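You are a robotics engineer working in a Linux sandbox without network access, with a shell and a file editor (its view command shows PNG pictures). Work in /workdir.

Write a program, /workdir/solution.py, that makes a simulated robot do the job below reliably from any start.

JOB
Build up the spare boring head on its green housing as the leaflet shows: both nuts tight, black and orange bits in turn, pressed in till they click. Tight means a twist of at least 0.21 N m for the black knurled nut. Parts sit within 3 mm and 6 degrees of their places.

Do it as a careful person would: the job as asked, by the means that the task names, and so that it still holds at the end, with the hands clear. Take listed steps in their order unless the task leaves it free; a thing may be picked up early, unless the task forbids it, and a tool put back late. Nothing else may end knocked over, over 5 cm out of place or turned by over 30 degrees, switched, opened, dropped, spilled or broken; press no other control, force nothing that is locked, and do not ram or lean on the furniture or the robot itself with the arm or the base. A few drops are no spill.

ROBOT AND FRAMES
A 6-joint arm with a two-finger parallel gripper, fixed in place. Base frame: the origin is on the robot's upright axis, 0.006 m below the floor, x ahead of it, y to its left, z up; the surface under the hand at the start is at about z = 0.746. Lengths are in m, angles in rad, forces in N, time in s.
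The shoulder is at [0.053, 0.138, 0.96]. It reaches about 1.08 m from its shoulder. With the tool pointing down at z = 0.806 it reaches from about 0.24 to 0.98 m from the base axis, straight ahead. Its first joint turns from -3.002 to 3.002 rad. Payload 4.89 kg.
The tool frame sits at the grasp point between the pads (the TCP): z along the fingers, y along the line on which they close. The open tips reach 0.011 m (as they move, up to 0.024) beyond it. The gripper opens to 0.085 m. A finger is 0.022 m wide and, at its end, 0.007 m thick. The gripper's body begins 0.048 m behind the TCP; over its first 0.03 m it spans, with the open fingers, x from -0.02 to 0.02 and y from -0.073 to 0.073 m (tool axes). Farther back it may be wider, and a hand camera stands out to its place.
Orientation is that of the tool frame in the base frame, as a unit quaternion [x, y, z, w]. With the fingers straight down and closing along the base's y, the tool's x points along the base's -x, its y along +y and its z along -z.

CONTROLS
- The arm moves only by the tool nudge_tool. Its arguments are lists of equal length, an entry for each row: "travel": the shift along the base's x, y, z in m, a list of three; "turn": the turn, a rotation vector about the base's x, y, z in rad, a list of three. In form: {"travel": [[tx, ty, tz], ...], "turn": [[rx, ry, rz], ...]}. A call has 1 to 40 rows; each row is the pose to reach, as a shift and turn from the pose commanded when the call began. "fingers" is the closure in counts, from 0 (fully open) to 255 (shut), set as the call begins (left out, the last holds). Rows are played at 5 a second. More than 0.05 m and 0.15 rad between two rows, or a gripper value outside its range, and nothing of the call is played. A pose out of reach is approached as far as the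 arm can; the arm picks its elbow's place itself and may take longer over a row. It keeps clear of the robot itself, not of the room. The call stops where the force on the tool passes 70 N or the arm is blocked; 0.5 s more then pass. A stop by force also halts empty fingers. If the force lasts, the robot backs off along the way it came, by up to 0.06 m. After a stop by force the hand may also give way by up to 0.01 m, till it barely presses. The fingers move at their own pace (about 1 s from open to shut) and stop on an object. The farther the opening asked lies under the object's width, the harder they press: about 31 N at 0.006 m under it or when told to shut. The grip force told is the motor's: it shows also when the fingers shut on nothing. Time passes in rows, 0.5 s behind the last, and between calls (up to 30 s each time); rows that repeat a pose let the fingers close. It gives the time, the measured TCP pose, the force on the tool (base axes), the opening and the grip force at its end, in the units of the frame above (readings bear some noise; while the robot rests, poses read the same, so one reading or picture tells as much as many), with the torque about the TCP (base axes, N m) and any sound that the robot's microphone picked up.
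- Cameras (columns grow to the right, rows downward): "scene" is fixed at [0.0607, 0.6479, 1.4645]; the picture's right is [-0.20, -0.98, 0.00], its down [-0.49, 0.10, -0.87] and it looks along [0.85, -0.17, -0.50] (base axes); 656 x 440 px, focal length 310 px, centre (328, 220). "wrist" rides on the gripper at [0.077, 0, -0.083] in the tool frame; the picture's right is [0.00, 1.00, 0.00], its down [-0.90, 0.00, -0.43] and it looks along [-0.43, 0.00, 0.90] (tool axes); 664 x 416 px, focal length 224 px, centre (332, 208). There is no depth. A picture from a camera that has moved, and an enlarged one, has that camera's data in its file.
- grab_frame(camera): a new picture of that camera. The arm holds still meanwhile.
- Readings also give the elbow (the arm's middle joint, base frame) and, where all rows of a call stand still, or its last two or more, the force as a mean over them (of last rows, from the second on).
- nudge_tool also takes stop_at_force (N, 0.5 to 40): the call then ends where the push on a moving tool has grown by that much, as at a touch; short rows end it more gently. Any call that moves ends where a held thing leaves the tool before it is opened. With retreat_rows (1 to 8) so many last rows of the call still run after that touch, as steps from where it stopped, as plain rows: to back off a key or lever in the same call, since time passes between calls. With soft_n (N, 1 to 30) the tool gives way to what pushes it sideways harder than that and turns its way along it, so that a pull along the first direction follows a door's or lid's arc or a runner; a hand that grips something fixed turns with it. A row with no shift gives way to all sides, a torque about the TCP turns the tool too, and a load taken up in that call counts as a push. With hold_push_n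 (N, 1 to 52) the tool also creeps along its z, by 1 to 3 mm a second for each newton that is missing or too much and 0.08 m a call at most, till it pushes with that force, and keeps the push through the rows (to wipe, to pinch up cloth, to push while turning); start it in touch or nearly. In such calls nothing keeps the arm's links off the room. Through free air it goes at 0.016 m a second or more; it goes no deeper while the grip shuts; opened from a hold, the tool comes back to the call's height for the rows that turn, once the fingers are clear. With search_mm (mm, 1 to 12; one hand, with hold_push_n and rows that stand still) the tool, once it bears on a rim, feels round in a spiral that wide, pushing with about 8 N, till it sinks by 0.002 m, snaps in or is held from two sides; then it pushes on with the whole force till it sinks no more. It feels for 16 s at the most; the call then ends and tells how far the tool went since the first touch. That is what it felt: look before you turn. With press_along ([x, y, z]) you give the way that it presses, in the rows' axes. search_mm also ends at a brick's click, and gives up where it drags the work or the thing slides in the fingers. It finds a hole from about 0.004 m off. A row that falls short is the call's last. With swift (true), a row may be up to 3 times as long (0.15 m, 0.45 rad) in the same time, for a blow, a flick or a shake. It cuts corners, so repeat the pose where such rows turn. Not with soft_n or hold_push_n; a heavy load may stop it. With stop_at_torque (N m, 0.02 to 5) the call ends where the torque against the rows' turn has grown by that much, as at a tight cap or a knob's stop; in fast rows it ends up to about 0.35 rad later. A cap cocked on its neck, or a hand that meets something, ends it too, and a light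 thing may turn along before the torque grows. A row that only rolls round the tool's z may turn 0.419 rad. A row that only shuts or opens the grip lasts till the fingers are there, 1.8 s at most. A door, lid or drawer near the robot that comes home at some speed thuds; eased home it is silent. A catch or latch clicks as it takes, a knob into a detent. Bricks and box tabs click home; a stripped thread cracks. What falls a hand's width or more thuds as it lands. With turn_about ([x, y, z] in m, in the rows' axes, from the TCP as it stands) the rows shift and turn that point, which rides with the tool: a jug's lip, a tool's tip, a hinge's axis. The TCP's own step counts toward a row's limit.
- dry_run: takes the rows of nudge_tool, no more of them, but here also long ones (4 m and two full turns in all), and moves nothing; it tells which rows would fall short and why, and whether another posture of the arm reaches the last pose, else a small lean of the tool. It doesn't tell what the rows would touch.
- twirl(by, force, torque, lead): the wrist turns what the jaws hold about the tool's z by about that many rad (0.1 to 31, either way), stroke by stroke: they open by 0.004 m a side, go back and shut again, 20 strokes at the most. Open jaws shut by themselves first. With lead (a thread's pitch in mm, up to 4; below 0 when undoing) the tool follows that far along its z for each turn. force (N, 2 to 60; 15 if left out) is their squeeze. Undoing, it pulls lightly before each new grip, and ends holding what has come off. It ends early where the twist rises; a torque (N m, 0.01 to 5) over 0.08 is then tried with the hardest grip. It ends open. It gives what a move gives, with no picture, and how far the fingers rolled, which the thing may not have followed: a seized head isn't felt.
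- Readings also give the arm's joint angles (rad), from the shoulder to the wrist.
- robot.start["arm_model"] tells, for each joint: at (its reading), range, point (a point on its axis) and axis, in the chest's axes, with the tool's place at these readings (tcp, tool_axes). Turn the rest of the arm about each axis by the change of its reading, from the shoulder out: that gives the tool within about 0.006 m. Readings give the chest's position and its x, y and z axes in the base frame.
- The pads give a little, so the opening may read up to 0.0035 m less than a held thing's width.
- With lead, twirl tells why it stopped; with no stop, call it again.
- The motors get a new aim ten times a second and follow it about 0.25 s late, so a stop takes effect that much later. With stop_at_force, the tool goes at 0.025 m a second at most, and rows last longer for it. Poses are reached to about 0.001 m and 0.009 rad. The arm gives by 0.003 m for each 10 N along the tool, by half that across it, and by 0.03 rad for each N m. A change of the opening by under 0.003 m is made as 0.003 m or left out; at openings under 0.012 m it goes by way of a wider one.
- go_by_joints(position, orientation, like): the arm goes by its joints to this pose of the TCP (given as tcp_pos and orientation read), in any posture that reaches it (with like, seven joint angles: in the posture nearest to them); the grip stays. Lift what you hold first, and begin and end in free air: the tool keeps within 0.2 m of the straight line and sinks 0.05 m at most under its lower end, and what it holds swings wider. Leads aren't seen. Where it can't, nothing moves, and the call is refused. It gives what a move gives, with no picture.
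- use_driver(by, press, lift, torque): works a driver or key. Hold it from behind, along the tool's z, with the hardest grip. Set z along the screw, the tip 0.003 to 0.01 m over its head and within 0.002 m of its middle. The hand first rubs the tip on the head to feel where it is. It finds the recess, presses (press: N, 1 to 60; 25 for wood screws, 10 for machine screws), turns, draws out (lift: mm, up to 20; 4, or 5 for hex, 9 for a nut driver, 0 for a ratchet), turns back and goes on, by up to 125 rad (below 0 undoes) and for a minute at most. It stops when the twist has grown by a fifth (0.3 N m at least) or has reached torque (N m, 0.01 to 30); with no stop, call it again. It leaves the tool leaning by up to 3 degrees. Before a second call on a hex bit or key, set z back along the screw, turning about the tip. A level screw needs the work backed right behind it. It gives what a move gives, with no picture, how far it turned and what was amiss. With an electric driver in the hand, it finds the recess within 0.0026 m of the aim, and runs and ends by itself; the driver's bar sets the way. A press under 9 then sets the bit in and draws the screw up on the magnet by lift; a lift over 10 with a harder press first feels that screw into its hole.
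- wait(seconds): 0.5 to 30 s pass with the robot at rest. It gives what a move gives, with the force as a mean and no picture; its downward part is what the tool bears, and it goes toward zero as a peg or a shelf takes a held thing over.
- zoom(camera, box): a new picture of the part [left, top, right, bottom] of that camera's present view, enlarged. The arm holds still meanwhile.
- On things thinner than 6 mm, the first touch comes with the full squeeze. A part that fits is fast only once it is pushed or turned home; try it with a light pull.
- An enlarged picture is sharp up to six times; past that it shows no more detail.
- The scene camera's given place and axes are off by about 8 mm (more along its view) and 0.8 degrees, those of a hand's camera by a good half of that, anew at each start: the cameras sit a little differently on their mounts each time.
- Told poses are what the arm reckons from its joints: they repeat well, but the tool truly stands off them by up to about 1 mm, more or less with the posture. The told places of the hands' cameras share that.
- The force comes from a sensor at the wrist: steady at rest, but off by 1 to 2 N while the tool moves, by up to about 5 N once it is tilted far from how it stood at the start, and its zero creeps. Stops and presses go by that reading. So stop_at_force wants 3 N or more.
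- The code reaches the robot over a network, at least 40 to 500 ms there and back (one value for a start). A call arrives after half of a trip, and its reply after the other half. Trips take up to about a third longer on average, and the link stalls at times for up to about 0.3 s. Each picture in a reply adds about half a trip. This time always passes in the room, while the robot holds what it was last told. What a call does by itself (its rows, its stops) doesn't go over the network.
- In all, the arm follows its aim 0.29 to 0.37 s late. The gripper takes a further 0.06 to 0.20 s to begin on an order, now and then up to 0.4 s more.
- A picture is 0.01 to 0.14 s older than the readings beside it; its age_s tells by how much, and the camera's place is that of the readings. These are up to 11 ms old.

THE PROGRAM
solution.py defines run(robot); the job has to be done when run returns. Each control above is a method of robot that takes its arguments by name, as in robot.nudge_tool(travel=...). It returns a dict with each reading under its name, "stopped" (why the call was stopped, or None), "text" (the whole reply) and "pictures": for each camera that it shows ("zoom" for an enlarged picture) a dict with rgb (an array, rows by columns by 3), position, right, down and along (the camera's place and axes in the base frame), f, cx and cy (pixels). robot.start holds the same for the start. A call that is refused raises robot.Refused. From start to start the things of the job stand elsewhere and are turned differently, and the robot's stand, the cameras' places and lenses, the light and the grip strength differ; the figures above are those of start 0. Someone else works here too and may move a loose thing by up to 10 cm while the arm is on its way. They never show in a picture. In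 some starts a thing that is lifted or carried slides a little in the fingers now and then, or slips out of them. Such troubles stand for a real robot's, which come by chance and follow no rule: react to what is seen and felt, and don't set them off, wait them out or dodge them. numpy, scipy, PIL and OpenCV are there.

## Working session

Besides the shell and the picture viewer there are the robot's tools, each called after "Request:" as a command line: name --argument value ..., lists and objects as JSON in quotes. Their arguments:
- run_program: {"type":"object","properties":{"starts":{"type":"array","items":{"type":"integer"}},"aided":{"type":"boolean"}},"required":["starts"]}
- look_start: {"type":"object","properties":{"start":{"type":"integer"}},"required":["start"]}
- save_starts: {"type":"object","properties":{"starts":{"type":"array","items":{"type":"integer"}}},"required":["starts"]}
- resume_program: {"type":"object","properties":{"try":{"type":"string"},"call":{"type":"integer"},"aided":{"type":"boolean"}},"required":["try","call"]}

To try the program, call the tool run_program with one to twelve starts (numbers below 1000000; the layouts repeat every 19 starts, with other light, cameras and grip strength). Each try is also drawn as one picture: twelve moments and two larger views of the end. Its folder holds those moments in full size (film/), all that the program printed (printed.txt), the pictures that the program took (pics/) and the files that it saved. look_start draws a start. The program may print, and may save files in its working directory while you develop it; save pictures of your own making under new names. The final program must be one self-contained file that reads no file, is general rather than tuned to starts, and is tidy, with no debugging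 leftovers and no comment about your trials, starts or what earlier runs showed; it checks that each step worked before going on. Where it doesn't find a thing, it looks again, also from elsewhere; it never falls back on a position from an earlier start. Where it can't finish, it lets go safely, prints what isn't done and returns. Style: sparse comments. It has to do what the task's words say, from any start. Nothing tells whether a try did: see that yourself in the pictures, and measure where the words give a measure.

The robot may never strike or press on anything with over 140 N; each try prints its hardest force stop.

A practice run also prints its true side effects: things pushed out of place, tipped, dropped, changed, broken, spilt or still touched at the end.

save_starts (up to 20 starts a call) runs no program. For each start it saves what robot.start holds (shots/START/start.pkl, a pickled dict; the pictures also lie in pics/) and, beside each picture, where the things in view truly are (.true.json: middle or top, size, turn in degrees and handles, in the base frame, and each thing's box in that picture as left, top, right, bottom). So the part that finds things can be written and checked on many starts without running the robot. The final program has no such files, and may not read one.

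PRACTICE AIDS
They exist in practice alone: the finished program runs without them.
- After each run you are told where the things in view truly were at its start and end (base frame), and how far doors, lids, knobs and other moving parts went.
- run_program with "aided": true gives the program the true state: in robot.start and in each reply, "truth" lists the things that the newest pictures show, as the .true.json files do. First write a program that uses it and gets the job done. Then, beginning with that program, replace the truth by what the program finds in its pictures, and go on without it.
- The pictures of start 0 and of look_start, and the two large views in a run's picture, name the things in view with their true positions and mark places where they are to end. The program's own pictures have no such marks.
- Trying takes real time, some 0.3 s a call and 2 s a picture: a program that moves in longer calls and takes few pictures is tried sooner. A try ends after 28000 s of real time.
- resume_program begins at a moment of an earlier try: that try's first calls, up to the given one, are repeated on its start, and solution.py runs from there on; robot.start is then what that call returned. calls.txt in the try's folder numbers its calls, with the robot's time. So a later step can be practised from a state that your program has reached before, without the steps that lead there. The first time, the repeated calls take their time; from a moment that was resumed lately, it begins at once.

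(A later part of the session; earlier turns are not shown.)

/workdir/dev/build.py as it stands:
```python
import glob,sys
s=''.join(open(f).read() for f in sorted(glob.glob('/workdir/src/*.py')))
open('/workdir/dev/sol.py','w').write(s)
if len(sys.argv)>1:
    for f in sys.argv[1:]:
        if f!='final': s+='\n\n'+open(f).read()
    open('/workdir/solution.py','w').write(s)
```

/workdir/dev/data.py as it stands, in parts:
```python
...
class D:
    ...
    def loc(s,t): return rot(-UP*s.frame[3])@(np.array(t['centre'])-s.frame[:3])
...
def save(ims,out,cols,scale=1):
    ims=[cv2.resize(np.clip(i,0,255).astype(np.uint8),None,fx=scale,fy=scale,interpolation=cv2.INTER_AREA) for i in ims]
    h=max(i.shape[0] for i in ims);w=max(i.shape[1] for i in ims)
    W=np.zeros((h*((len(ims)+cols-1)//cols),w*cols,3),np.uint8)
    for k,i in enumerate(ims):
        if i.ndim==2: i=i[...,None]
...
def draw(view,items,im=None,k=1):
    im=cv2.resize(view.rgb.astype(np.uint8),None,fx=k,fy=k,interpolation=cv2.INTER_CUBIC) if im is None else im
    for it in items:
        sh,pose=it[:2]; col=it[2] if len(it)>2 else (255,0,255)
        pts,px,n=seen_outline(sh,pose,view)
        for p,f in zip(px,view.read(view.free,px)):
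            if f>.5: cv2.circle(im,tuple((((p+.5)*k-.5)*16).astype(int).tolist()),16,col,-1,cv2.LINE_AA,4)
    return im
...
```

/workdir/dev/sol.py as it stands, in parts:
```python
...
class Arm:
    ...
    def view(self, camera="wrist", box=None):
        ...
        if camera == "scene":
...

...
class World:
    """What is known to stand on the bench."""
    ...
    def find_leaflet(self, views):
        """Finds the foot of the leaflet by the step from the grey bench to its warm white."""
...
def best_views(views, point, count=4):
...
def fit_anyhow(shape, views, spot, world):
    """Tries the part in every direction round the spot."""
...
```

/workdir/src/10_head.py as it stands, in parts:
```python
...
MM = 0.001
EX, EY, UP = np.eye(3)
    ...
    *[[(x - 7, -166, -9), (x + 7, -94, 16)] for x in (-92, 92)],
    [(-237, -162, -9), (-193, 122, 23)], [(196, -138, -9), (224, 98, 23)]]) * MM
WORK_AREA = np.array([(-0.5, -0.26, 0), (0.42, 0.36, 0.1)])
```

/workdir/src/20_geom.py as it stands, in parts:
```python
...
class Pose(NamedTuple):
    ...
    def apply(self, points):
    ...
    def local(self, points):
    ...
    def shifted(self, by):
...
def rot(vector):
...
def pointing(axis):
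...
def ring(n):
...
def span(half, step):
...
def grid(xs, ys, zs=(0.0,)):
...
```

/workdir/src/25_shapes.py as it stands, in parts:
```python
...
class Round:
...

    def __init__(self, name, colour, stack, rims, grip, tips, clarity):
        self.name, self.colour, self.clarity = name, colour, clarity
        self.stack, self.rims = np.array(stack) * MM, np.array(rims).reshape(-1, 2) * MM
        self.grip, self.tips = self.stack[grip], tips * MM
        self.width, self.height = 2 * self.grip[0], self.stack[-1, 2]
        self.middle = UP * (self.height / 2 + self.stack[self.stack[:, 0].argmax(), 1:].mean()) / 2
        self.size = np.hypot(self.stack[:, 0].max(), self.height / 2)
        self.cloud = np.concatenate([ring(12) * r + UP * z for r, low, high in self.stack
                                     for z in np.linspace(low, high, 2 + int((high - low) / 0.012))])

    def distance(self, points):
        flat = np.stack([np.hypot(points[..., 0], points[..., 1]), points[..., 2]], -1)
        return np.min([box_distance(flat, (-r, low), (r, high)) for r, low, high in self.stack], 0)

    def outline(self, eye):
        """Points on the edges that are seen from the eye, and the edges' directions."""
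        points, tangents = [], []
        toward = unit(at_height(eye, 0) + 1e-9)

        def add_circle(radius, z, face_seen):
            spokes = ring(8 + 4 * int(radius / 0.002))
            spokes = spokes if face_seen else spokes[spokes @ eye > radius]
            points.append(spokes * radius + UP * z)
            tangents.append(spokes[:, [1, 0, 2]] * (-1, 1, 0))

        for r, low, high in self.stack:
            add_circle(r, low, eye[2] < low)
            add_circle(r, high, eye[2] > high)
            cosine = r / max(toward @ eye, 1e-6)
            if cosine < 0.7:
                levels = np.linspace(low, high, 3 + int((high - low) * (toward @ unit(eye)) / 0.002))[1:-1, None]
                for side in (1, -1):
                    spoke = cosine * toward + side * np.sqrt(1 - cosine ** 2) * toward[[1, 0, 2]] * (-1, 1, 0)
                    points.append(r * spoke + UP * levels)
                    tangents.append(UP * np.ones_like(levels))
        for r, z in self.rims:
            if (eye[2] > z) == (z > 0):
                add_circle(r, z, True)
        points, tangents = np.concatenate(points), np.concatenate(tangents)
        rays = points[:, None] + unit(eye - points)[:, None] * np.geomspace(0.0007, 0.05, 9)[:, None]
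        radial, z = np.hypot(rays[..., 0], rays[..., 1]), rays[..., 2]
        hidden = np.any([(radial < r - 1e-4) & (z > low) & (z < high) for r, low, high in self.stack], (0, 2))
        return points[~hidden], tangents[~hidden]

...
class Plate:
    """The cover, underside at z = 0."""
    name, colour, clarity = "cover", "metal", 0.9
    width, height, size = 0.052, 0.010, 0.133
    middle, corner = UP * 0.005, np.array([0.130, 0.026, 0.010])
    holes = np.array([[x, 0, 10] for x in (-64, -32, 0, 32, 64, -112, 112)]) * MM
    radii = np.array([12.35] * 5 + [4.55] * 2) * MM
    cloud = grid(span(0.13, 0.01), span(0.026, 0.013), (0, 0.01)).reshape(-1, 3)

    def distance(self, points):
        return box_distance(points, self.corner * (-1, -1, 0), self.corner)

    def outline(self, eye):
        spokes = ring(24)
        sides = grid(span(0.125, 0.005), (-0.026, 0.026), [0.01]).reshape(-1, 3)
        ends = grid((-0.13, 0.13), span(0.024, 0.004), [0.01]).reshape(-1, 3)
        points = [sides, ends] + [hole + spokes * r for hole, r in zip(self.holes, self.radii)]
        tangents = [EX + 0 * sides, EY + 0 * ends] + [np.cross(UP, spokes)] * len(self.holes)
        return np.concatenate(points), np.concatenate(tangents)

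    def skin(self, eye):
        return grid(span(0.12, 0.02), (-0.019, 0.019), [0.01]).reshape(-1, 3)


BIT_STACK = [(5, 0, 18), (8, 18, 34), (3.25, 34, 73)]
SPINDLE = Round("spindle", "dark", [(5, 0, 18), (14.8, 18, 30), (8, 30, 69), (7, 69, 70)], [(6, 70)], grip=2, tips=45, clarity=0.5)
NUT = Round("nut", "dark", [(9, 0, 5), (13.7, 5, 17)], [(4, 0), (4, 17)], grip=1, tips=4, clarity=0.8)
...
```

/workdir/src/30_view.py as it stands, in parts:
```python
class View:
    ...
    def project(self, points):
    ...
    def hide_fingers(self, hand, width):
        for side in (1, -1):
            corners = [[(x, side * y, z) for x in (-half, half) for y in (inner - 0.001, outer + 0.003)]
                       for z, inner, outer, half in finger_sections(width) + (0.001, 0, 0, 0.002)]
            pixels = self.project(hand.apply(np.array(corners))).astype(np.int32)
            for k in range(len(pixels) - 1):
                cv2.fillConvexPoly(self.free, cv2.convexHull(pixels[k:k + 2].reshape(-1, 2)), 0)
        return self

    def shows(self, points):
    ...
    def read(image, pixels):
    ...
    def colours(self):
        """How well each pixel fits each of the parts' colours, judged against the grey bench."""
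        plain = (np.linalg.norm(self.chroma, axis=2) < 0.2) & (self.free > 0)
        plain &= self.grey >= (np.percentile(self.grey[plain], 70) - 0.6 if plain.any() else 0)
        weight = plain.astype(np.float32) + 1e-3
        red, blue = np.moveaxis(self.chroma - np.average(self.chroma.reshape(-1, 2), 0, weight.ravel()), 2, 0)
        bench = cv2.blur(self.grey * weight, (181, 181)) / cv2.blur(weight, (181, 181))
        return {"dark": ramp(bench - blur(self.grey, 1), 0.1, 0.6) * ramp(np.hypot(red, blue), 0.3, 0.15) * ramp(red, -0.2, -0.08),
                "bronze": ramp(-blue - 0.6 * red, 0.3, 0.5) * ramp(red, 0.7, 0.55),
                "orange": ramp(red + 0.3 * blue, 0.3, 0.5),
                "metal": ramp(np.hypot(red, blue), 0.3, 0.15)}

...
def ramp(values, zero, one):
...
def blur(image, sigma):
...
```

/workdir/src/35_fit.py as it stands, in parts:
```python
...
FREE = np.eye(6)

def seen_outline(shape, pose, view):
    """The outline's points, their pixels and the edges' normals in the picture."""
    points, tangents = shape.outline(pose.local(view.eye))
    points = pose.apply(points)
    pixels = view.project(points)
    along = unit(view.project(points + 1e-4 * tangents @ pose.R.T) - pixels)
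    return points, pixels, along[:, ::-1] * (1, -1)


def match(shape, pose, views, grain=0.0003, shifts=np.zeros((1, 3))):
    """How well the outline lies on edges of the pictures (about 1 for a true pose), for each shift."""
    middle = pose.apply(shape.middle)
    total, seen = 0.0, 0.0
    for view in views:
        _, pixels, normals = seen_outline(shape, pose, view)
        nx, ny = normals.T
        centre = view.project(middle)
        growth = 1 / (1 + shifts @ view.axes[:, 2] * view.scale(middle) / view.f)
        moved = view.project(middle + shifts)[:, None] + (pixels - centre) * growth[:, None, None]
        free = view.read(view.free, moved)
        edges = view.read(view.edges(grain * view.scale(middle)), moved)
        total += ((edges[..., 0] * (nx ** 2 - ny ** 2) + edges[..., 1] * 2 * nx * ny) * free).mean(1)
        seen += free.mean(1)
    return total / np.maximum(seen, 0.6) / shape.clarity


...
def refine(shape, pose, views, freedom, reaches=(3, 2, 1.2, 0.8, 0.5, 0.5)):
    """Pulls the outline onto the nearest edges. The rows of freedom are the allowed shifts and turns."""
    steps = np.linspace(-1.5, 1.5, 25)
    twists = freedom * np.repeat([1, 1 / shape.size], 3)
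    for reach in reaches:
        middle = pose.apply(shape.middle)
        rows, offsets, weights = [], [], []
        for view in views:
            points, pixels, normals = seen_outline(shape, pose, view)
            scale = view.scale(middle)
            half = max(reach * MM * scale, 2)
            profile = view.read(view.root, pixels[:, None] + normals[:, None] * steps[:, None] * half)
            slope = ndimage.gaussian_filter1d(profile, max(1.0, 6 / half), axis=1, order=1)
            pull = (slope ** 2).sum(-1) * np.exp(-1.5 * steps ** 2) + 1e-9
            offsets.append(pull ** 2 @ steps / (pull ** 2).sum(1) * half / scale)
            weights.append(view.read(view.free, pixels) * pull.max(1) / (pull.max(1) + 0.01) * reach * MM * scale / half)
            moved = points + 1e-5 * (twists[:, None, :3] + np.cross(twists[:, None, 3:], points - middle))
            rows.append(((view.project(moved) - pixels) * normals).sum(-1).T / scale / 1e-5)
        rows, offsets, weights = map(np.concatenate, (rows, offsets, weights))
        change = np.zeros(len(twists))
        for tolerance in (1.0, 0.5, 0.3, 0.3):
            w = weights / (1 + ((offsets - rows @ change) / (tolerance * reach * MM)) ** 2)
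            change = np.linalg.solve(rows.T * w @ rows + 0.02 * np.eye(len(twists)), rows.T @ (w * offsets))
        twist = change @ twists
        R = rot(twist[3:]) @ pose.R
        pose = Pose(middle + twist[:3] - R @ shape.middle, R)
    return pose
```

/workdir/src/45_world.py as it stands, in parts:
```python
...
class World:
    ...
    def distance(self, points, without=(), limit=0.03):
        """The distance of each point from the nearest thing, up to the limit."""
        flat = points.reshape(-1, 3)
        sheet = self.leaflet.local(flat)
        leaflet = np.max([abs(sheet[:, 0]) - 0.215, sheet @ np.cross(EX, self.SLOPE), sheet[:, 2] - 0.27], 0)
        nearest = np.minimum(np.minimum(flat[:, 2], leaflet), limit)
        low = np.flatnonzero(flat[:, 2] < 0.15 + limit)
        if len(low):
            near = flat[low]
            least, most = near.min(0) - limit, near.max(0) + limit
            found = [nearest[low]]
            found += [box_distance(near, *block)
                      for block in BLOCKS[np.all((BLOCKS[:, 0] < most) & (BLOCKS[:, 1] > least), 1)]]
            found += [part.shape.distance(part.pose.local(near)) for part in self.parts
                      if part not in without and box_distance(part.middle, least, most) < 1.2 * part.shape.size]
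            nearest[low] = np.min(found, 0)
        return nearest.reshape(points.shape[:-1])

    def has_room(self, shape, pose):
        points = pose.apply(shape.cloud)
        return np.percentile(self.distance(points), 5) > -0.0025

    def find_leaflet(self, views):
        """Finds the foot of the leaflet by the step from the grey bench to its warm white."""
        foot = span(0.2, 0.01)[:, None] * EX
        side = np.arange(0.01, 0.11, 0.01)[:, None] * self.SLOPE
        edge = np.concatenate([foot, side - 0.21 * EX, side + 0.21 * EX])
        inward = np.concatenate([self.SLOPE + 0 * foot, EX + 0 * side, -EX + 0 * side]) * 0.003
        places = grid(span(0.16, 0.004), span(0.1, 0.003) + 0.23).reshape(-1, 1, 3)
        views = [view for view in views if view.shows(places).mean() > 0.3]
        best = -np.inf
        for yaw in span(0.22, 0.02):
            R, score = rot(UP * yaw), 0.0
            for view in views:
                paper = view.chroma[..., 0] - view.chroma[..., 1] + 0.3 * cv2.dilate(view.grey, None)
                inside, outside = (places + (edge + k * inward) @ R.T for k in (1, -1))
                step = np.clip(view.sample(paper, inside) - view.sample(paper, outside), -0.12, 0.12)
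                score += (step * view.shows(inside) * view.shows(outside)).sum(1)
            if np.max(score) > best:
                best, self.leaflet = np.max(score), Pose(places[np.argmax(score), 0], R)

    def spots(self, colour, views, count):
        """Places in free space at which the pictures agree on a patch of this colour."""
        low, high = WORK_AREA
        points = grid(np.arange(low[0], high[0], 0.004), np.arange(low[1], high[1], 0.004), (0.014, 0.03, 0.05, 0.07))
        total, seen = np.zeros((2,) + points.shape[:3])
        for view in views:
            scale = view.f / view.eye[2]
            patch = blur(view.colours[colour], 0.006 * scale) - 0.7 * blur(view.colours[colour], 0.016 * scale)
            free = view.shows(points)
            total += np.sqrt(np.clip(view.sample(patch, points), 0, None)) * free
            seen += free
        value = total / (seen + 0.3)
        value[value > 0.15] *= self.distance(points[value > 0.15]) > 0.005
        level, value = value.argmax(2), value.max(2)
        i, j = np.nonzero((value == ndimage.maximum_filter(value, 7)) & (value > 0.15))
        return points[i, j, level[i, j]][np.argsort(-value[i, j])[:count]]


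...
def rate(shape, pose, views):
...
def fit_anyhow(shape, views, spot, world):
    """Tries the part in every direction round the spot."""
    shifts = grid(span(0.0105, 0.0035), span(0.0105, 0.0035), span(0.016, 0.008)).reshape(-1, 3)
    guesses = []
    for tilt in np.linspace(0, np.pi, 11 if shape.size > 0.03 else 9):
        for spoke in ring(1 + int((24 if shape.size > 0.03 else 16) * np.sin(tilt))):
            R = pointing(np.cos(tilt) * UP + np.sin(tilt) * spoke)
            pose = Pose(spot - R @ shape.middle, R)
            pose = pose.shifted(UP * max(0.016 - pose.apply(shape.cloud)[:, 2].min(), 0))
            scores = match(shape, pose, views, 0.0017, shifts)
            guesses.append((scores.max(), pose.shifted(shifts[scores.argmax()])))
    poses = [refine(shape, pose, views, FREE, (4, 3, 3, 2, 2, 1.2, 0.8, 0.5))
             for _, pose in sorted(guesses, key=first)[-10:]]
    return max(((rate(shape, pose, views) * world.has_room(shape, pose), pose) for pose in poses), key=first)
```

View /workdir/a.png

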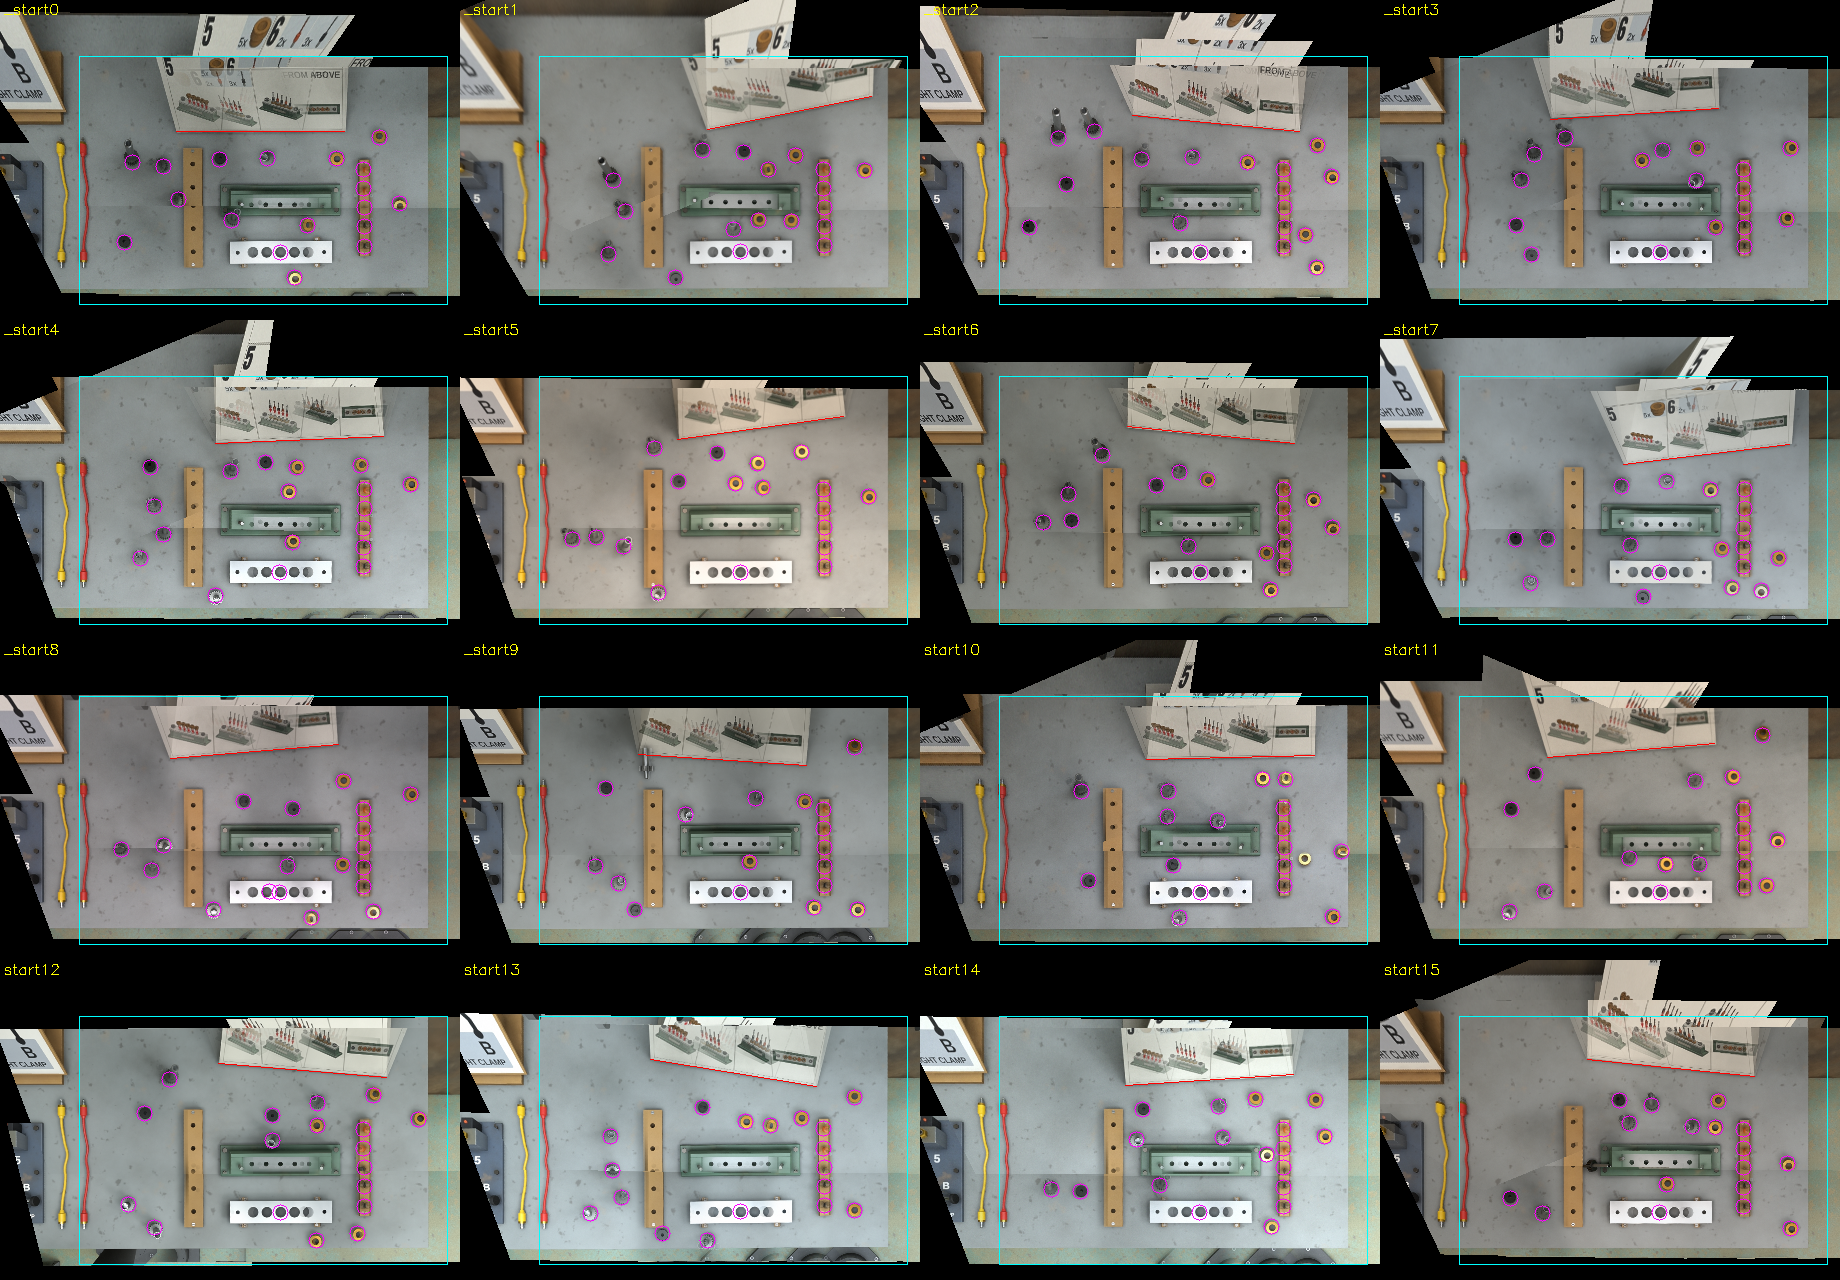

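```bash
cd /workdir && python3 - <<'E'
def sub(f,*pairs):
    s=open(f).read()
    for a,b in pairs:
        assert a in s,(f,a)
        s=s.replace(a,b)
    open(f,'w').write(s)
open('dev/ed.py','w').write('''def sub(f,*pairs):
    f='/workdir/src/'+f if '/' not in f else f
    s=open(f).read()
    for a,b in pairs:
        assert a in s,(f,a)
        s=s.replace(a,b)
    open(f,'w').write(s)
def between(f,a,b,new):
    f='/workdir/src/'+f
    s=open(f).read(); i=s.index(a); j=s.index(b,i+1) if b else len(s)
    open(f,'w').write(s[:i]+new+s[j:])
''')
sub('src/10_head.py',("WORK_AREA = np.array([(-0.5, -0.26, 0), (0.42, 0.36, 0.1)])","WORK_AREA = np.array([(-0.56, -0.225, 0), (0.378, 0.36, 0.1)])"),
("[(196, -138, -9), (224, 98, 23)]]) * MM","[(196, -138, -9), (224, 98, 23)],\n    [(-1000, -180, -9), (-585, 150, 70)]]) * MM"))
sub('src/30_view.py',('''ramp(-blue - 0.6 * red, 0.3, 0.5) * ramp(red, 0.7, 0.55)''','''ramp(-blue - 1.3 * red, 0.16, 0.3) * ramp(red, -0.1, -0.03)'''),
('''            pixels = self.project(hand.apply(np.array(corners))).astype(np.int32)
            for k in range(len(pixels) - 1):
                cv2.fillConvexPoly(self.free, cv2.convexHull(pixels[k:k + 2].reshape(-1, 2)), 0)
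        return self
''','''            for k in range(len(corners) - 1):
                self.blank(self.free, hand.apply(np.array(corners[k:k + 2])))
        return self

    def blank(self, image, points):
        pixels = np.clip(self.project(points).reshape(-1, 2), -9999, 9999).astype(np.int32)
        cv2.fillConvexPoly(image, cv2.convexHull(pixels), 0)
'''))
sub('src/25_shapes.py',
("grip, tips, clarity):","grip, tips, clarity, toothed=None):"),
("self.name, self.colour, self.clarity = name, colour, clarity","self.name, self.colour, self.clarity, self.toothed = name, colour, clarity, toothed"),
('''/ 0.012))])
''','''/ 0.012))])
        self.core = np.linspace(0.003, self.height - 0.003, 12)[:, None] * UP
        self.patches = [ring(16) * (r + 0.003) + np.array([[low * UP], [high * UP]]) for r, low, high in self.stack]
        steps = 11 if self.size > 0.03 else 8
        self.attitudes = [pointing(np.cos(tilt) * UP + np.sin(tilt) * spoke) for tilt in np.linspace(0, np.pi, steps + 1)
                          for spoke in ring(1 + int(2 * steps * np.sin(tilt)))]
'''),
('''    def outline(self, eye):
        """Points on the edges that are seen from the eye, and the edges' directions."""''','''    def outline(self, eye, fine):
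        """Points on the edges that are seen from the eye, and the edges' directions. Teeth count only coarsely."""'''),
('''        for r, low, high in self.stack:
            add_circle(r, low, eye[2] < low)
            add_circle(r, high, eye[2] > high)
''','''        for k, (r, low, high) in enumerate(self.stack):
            if not (fine and k == self.toothed):
                add_circle(r, low, eye[2] < low)
                add_circle(r, high, eye[2] > high)
'''),
("    def outline(self, eye):\n        spokes","    def outline(self, eye, fine):\n        spokes"),
('''(0, 0.01)).reshape(-1, 3)
''','''(0, 0.01)).reshape(-1, 3)
    core = grid(span(0.1, 0.02), (-0.02, 0.02), [0.005]).reshape(-1, 3)
    patches = [hole + ring(16) * (r + 0.002) for hole, r in zip(holes, radii)]
    attitudes = [rot(UP * yaw) @ rot(EY * pitch) for yaw in np.arange(0, np.pi, 0.1) for pitch in (0, -0.25, 0.25)]
'''),
("clarity=0.5)","clarity=0.7, toothed=1)"))
sub('src/35_fit.py',("def seen_outline(shape, pose, view):","def seen_outline(shape, pose, view, fine):"),("shape.outline(pose.local(view.eye))","shape.outline(pose.local(view.eye), fine)"),
("_, pixels, normals = seen_outline(shape, pose, view)","_, pixels, normals = seen_outline(shape, pose, view, grain < 0.0005)"),
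("points, pixels, normals = seen_outline(shape, pose, view)","points, pixels, normals = seen_outline(shape, pose, view, reach < 1)"))
sub('src/45_world.py',
("nearest = np.minimum(np.minimum(flat[:, 2], leaflet), limit)","""backdrop = np.minimum(0.42 - flat[:, 1], np.maximum(flat[:, 0] + 0.53, 0.19 - flat[:, 1]))
        nearest = np.minimum(np.minimum(backdrop, leaflet), limit)"""),
('''        return np.percentile(self.distance(points), 5) > -0.0025
''','''        return (points[:, 2].min() > -0.003 and np.percentile(self.distance(points), 10) > -0.003
                and self.distance(pose.apply(shape.core)).min() > -0.001)
'''),
("places = grid(span(0.16, 0.004), span(0.1, 0.003) + 0.23)","places = grid(span(0.18, 0.005), span(0.09, 0.003) + 0.21)"),
("foot = span(0.2, 0.01)","foot = span(0.2, 0.025)"),("np.arange(0.01, 0.11, 0.01)","np.arange(0.01, 0.1, 0.02)"),("span(0.22, 0.02)","span(0.3, 0.015)"),
('''            patch = blur(view.colours[colour], 0.006 * scale) - 0.7 * blur(view.colours[colour], 0.016 * scale)
''','''            unexplained = view.colours[colour].copy()
            view.blank(unexplained, self.leaflet.apply(np.array(
                [x * EX + s * self.SLOPE for x in (-0.21, 0.21) for s in (0.035, 0.2)])))
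            for part in self.parts:
                for patch in part.shape.patches:
                    view.blank(unexplained, part.pose.apply(patch))
            patch = blur(unexplained, 0.006 * scale) - 0.7 * blur(unexplained, 0.016 * scale)
'''),
('''    for tilt in np.linspace(0, np.pi, 11 if shape.size > 0.03 else 9):
        for spoke in ring(1 + int((24 if shape.size > 0.03 else 16) * np.sin(tilt))):
            R = pointing(np.cos(tilt) * UP + np.sin(tilt) * spoke)
            pose = Pose(spot - R @ shape.middle, R)
            pose = pose.shifted(UP * max(0.016 - pose.apply(shape.cloud)[:, 2].min(), 0))
            scores = match(shape, pose, views, 0.0017, shifts)
            guesses.append((scores.max(), pose.shifted(shifts[scores.argmax()])))
''','''    for R in shape.attitudes:
        pose = Pose(spot - R @ shape.middle, R)
        pose = pose.shifted(UP * max(0.016 - pose.apply(shape.cloud)[:, 2].min(), 0))
        scores = match(shape, pose, views, 0.0017, shifts)
        guesses.append((scores.max(), pose.shifted(shifts[scores.argmax()])))
'''))
sub('dev/data.py',("seen_outline(sh,pose,view)","seen_outline(sh,pose,view,False)"))
E
cd dev; python3 t2.py | grep -A3 spindle; python3 t3.py
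```

```text
spindle 28
 mean [ 0.07  0.26 -0.16  0.17  0.95  0.44  0.79  0.69  3.96 -1.69  0.41  0.01]
 min  [-0.99 -0.51 -0.91 -0.48  0.57  0.1   0.61  0.32  2.   -2.76  0.18  0.01]
 max  [ 1.22  1.28  0.37  0.84  1.25  0.78  0.99  0.93  8.   -0.44  0.86  0.01]
_start0 [-0.045  0.171  0.   ] ['bush 5 min 1.0 rank 10 views 3 rej 0.33', 'nut 2 min 1.02 rank 3 views 2 rej 0.36', 'spindle 5 min 0.72 rank 4 views 3 rej 0.30'] 3.1 2.1
_start1 [0.125 0.216 0.   ] ['bush 5 min 0.97 rank 7 views 3 rej 0.26', 'nut 2 min 0.97 rank 4 views 3 rej 0.48', 'spindle 1 min 0.82 rank 5 views 3 rej 0.69'] 3.0 2.1
    [-0.316  0.055  0.014] 4 0.66 [-0.3176  0.0515  0.0336] 5.8 1.2
    [-0.284 -0.021  0.014] 4 0.62 [-0.2863 -0.028   0.0353] 1.7 1.2
    [-0.088  0.127  0.014] 4 0.61 [-0.0934  0.1242  0.0344] 2.7 1.2
    [-0.336 -0.129  0.014] 2 0.77 [-0.3288 -0.1352  0.0357] 2.8 0.6Traceback (most recent call last):
  File "/workdir/dev/t3.py", line 26, in <module>
    t0=time.time(); sc,p=fit_anyhow(SPINDLE,best_views(x.survey,sp),sp,W)
                         ~~~~~~~~~~^^^^^^^^^^^^^^^^^^^^^^^^^^^^^^^^^^^^^^
  File "/workdir/dev/sol.py", line 736, in fit_anyhow
    poses = [refine(shape, pose, views, FREE, (4, 3, 3, 2, 2, 1.2, 0.8, 0.5))
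             ~~~~~~^^^^^^^^^^^^^^^^^^^^^^^^^^^^^^^^^^^^^^^^^^^^^^^^^^^^^^^^^^
  File "/workdir/dev/sol.py", line 482, in refine
    rows, offsets, weights = map(np.concatenate, (rows, offsets, weights))
    ^^^^^^^^^^^^^^^^^^^^^^
ValueError: need at least one array to concatenate
```

```bash
cd /workdir/dev && python3 - <<'E'
from ed import *
sub('25_shapes.py',("clarity, toothed=None):","clarity):"),("self.clarity, self.toothed = name, colour, clarity, toothed","self.clarity = name, colour, clarity"),
("outline(self, eye, fine)","outline(self, eye)"),(" Teeth count only coarsely.",""),
('''        for k, (r, low, high) in enumerate(self.stack):
            if not (fine and k == self.toothed):
                add_circle(r, low, eye[2] < low)
                add_circle(r, high, eye[2] > high)
''','''        for r, low, high in self.stack:
            add_circle(r, low, eye[2] < low)
            add_circle(r, high, eye[2] > high)
'''),("clarity=0.7, toothed=1)","clarity=0.48)"))
sub('35_fit.py',("view, fine)","view)"),("(view.eye), fine)","(view.eye))"),(", grain < 0.0005)",")"),(", reach < 1)",")"))
sub('/workdir/dev/data.py',(",False)",")"))
sub('/workdir/dev/t3.py',("            t0=time.time(); sc,p=fit_any","            if not best_views(x.survey,sp): continue\n            t0=time.time(); sc,p=fit_any"))
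E
python3 t3.py
cat > t4.py <<'E'
from data import *
ims=[]
for d in ('/workdir/runs/009_start9','/workdir/runs/009_start15'):
    x=D(d); W=World(); W.find_leaflet(x.survey)
    vs=[v for v,t in x.close if t['tilt']>5]; t=[t for v,t in x.close if t['tilt']>5][0]
    sc,p=fit_anyhow(SPINDLE,vs,x.loc(t)+[.004,-.005,.003],W)
    print(sc,p.apply(UP*.035),np.degrees(p.tilt),x.loc(t),t['tilt'],match(SPINDLE,p,vs),W.distance(p.apply(SPINDLE.cloud)).min(),W.distance(p.apply(SPINDLE.core)).min())
    ims+=[draw(v,[(SPINDLE,p)]) for v in vs]
save(ims,'a.png',3)
E
python3 t4.py
```

```text
_start0 [-0.045  0.171  0.   ] ['bush 5 min 1.0 rank 10 views 3 rej 0.33', 'nut 2 min 1.02 rank 3 views 2 rej 0.36', 'spindle 5 min 0.99 rank 4 views 3 rej 0.38'] 3.0 2.1
_start1 [0.125 0.216 0.   ] ['bush 5 min 0.97 rank 7 views 3 rej 0.26', 'nut 2 min 0.97 rank 4 views 3 rej 0.48', 'spindle 5 min 0.88 rank 5 views 2 rej 0.38'] 3.0 2.1
_start2 [0.04  0.192 0.   ] ['bush 5 min 1.02 rank 10 views 2 rej 0.29', 'nut 2 min 1.06 rank 3 views 2 rej 0.42', 'spindle 5 min 0.9 rank 4 views 2 rej 0.39'] 3.1 1.9
_start3 [-0.06   0.216  0.   ] ['bush 5 min 1.02 rank 10 views 2 rej 0.33', 'nut 2 min 1.07 rank 4 views 2 rej 0.40', 'spindle 5 min 0.9 rank 4 views 2 rej 0.48'] 2.9 2.0
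_start4 [0.05  0.201 0.   ] ['bush 5 min 1.01 rank 10 views 2 rej 0.32', 'nut 2 min 1.08 rank 1 views 2 rej 0.37', 'spindle 5 min 0.83 rank 4 views 2 rej 0.46'] 3.0 2.0
_start5 [0.055 0.231 0.   ] ['bush 5 min 1.03 rank 8 views 3 rej 0.26', 'nut 2 min 1.11 rank 1 views 3 rej 0.48', 'spindle 5 min 0.89 rank 6 views 2 rej 0.48'] 3.0 1.8
_start6 [0.03 0.21 0.  ] ['bush 5 min 0.98 rank 13 views 3 rej 0.28', 'nut 2 min 0.99 rank 1 views 4 rej 0.39', 'spindle 5 min 0.82 rank 4 views 3 rej 0.46'] 3.0 2.0
_start7 [0.12  0.165 0.   ] ['bush 5 min 1.0 rank 19 views 2 rej 0.36', 'nut 2 min 1.07 rank 5 views 2 rej 0.47', 'spindle 5 min 0.95 rank 13 views 2 rej 0.40'] 3.0 1.9
_start8 [-0.065  0.222  0.   ] ['bush 5 min 1.03 rank 15 views 2 rej 0.28', 'nut 2 min 1.12 rank 1 views 4 rej 0.48', 'spindle 5 min 0.89 rank 12 views 2 rej 0.46'] 3.0 1.6
_start9 [-0.045  0.201  0.   ] ['bush 5 min 0.99 rank 15 views 2 rej 0.21', 'nut 2 min 1.04 rank 3 views 2 rej 0.42', 'spindle 4 min 0.87 rank 7 views 2 rej 0.44'] 3.3 2.0
    [-0.556 -0.105  0.07 ] 1 1.14 [-0.5286 -0.1136  0.1204] 49.6 0.3
    [-0.224  0.175  0.014] 3 0.54 [-0.2148  0.1607  0.0134] 97.9 0.8
    [-0.244  0.175  0.014] 3 0.69 [-0.2336  0.1865  0.0167] 74.9 0.8
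    [ 0.072 -0.013  0.05 ] 4 0.39 [ 0.0667 -0.0094  0.0694] 33.1 1.1
    [ 0.216 -0.213  0.07 ] 2 0.61 [ 0.2085 -0.2201  0.0503] 162.2 0.6
start10 [0.075 0.204 0.   ] ['bush 5 min 0.9 rank 15 views 2 rej 0.29', 'nut 2 min 0.91 rank 1 views 2 rej 0.33', 'spindle 5 min 0.83 rank 9 views 2 rej 0.37'] 2.9 1.9
start11 [-0.07   0.222  0.   ] ['bush 5 min 0.97 rank 8 views 2 rej 0.29', 'nut 2 min 1.03 rank 1 views 2 rej 0.41', 'spindle 5 min 0.9 rank 4 views 2 rej 0.46'] 3.1 2.0
start12 [0.055 0.225 0.   ] ['bush 5 min 1.02 rank 7 views 2 rej 0.22', 'nut 2 min 1.13 rank 1 views 2 rej 0.47', 'spindle 5 min 0.93 rank 4 views 2 rej 0.41'] 3.0 1.8
start13 [-0.015  0.219  0.   ] ['bush 5 min 0.91 rank 7 views 2 rej 0.28', 'nut 2 min 0.92 rank 3 views 3 rej 0.48', 'spindle 5 min 0.79 rank 7 views 2 rej 0.55'] 3.0 1.8
start14 [0.025 0.201 0.   ] ['bush 5 min 0.99 rank 13 views 2 rej 0.25', 'nut 2 min 1.08 rank 1 views 2 rej 0.35', 'spindle 5 min 0.84 rank 4 views 2 rej 0.44'] 3.2 2.1
start15 [0.025 0.231 0.   ] ['bush 5 min 1.03 rank 10 views 2 rej 0.32', 'nut 2 min 1.07 rank 1 views 2 rej 0.39', 'spindle 4 min 0.85 rank 4 views 2 rej 0.41'] 3.1 1.9
    [-0.172 -0.017  0.014] 3 0.88 [-0.1629 -0.0161  0.0229] 56.7 0.9
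    [-0.184  0.347  0.07 ] 1 0.53 [-0.1845  0.3482  0.0843] 29.4 0.3
    [-0.548  0.031  0.07 ] 1 0.67 [-0.5609  0.0435  0.0531] 47.2 0.3
0.6786182472527225 [-0.23523999  0.18617034  0.01513118] 76.74976320817359 [-0.23277185  0.18436711  0.01867233] 77 [0.67861825] -0.0008869305912355444 0.0058892194621400495
0.8646258427012884 [-0.16257149 -0.01622846  0.02331832] 54.789055805788976 [-0.16283321 -0.01590256  0.02295723] 55 [0.86462584] -0.000962459561515 0.0042996889820654804
```

View /workdir/a.png

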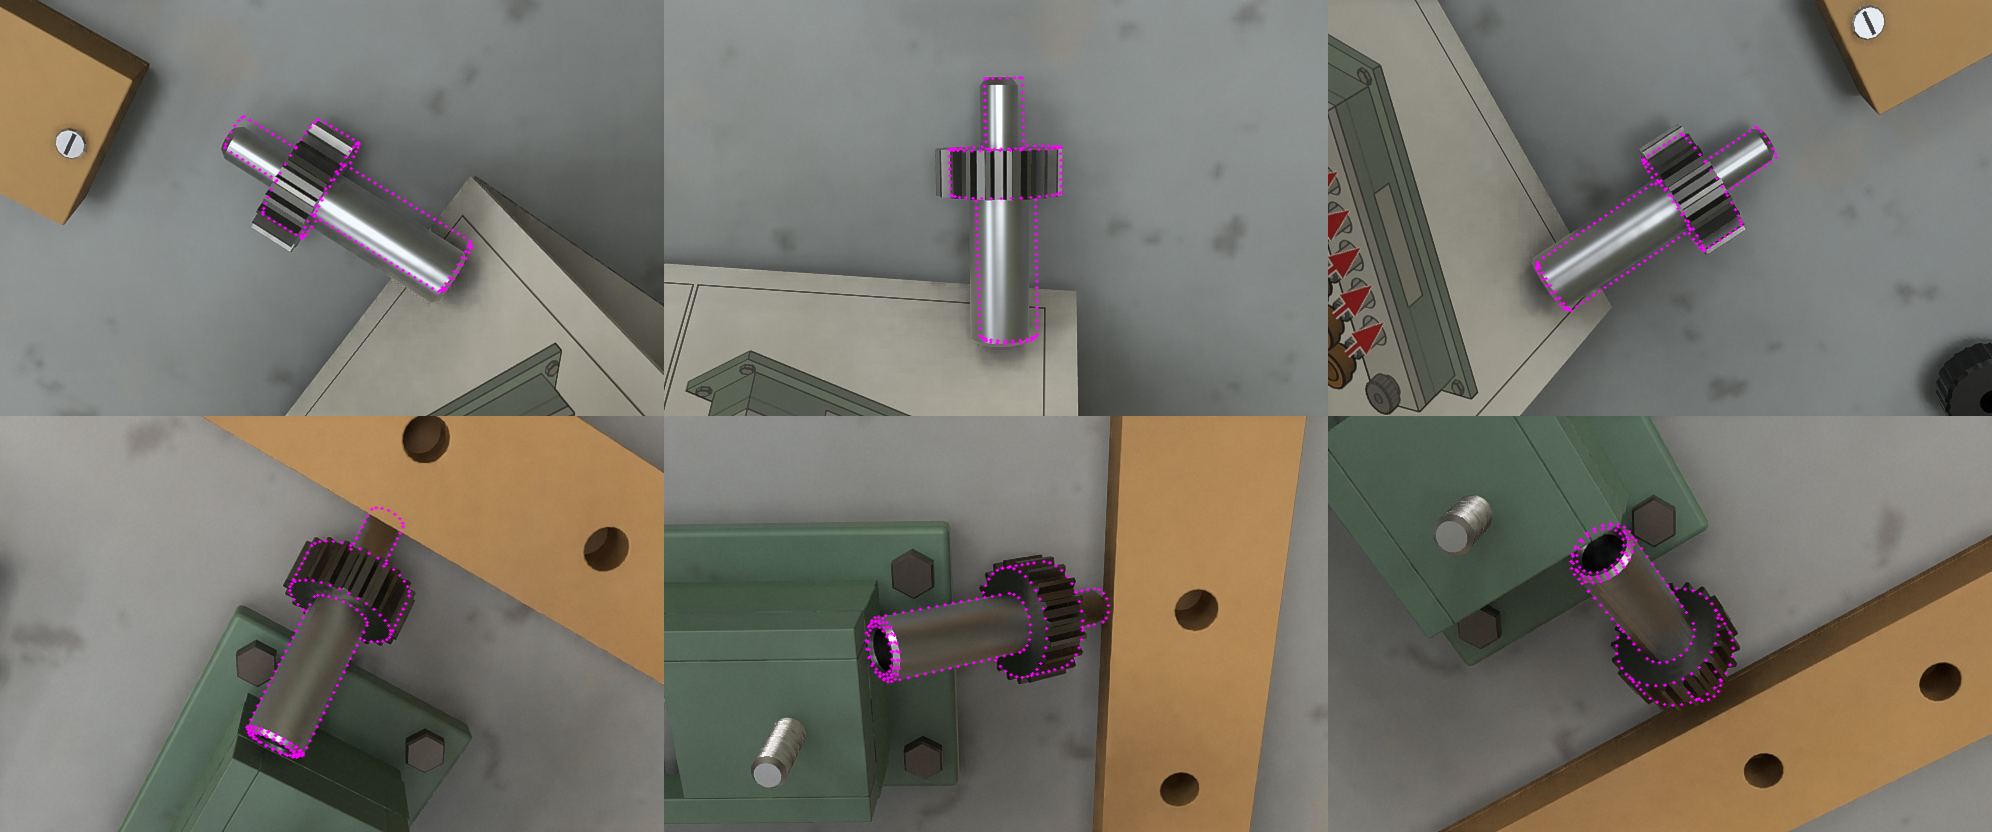

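```bash
cd /workdir/dev && python3 - <<'E'
from ed import *
between('45_world.py','    poses = [refine(shape, pose, views, FREE, (4',None,'''    fits = [polish(shape, refine(shape, pose, views, FREE, (4, 3, 3, 2, 2, 1.2)), views)
            for _, pose in sorted(guesses, key=first)[-8:]]
    return max(((score * world.has_room(shape, pose), pose) for score, pose in fits), key=first)


def polish(shape, pose, views):
    """Frees a nearly right pose from highlights, which pull harder than a faint outline."""
    shifts = grid(span(0.0032, 0.0008), span(0.0032, 0.0008), span(0.0045, 0.0015)).reshape(-1, 3)
    for _ in range(2):
        pose = pose.shifted(shifts[match(shape, pose, views, shifts=shifts).argmax()])
        pose = refine(shape, pose, views, FREE, (0.8, 0.8, 0.5, 0.5))
    return rate(shape, pose, views), pose

''')
sub('25_shapes.py',("(14.8, 18, 30)","(15.3, 18, 30)"))
sub('35_fit.py',("pull = (slope ** 2).sum(-1) * np.exp(-1.5 * steps ** 2) + 1e-9","pull = (slope ** 2).sum(-1) * np.exp(-1.5 * steps ** 2) + 1e-9"))
sub('45_world.py',("value = total / (seen + 0.3)","value = total / (seen + 0.3) * (seen > 1)"))
E
python3 t4.py;  python3 t2.py | grep -A3 spindle; python3 t3.py | grep -o "'spindle.*\|^    .*"
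```

```text
1.1132659281094557 [-0.23329059  0.18533897  0.01846174] 76.93680936579807 [-0.23277185  0.18436711  0.01867233] 77 [1.11326593] 0.0011813738716594671 0.007928314751404378
0.7935185923140736 [-0.16241729 -0.01621985  0.02320949] 54.27471389453812 [-0.16283321 -0.01590256  0.02295723] 55 [0.79351859] -0.0006611687319095227 0.004620622446602052
spindle 28
 mean [ 0.05  0.28 -0.15  0.16  0.88  0.44  1.02  0.69  3.96 -1.9   0.38  0.01]
 min  [-1.   -0.51 -0.86 -0.52  0.69  0.1   0.85  0.3   2.   -2.87  0.1   0.01]
 max  [ 1.2   1.3   0.38  0.83  1.12  0.79  1.2   0.93  8.   -1.09  0.74  0.01]
'spindle 5 min 1.02 rank 4 views 3 rej 0.18'] 3.1 2.2
'spindle 5 min 0.95 rank 4 views 2 rej 0.38'] 3.1 2.1
'spindle 5 min 0.95 rank 4 views 2 rej 0.22'] 2.9 2.1
'spindle 5 min 0.93 rank 4 views 2 rej 0.46'] 3.0 2.1
'spindle 5 min 0.88 rank 4 views 2 rej 0.46'] 3.0 2.0
'spindle 5 min 0.97 rank 5 views 2 rej 0.26'] 3.0 1.9
'spindle 5 min 0.88 rank 4 views 3 rej 0.43'] 3.0 2.1
'spindle 5 min 0.97 rank 9 views 2 rej 0.31'] 2.9 2.1
'spindle 5 min 0.98 rank 5 views 2 rej 0.25'] 3.4 2.0
'spindle 4 min 0.9 rank 5 views 2 rej 0.46'] 3.2 2.1
    [-0.224  0.175  0.014] 3 0.64 [-0.2283  0.1852  0.0206] 76.1 1.1
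    [-0.244  0.175  0.014] 3 0.85 [-0.2333  0.1865  0.0174] 73.7 1.1
    [ 0.072 -0.013  0.05 ] 4 0.45 [ 0.0685 -0.0101  0.0698] 35.3 1.5
    [ 0.216 -0.213  0.07 ] 2 0.63 [ 0.2173 -0.2231  0.0577] 3.0 0.8
    [ 0.052 -0.009  0.07 ] 4 0.49 [ 0.0495 -0.0123  0.0607] 117.0 1.5
    [ 0.008 -0.033  0.014] 4 0.0 [ 0.0023 -0.0473  0.0522] 50.8 1.6
'spindle 5 min 0.85 rank 8 views 2 rej 0.20'] 3.2 2.1
'spindle 5 min 0.9 rank 4 views 2 rej 0.26'] 3.3 2.2
'spindle 5 min 0.98 rank 4 views 2 rej 0.33'] 3.4 2.1
'spindle 5 min 0.87 rank 4 views 2 rej 0.56'] 3.4 2.1
'spindle 5 min 0.95 rank 4 views 2 rej 0.45'] 3.2 2.2
'spindle 4 min 0.88 rank 4 views 2 rej 0.41'] 3.2 2.1
    [-0.172 -0.017  0.014] 3 0.95 [-0.1628 -0.0162  0.0231] 56.6 1.1
    [-0.548  0.031  0.07 ] 1 0.66 [-0.5428  0.0147  0.0821] 127.8 0.4
    [ 0.004 -0.041  0.014] 4 0.5 [-0.001  -0.0348  0.0593] 71.1 1.6
    [ 0.076 -0.097  0.014] 4 0.5 [ 0.0786 -0.0858  0.0362] 74.2 1.6
```

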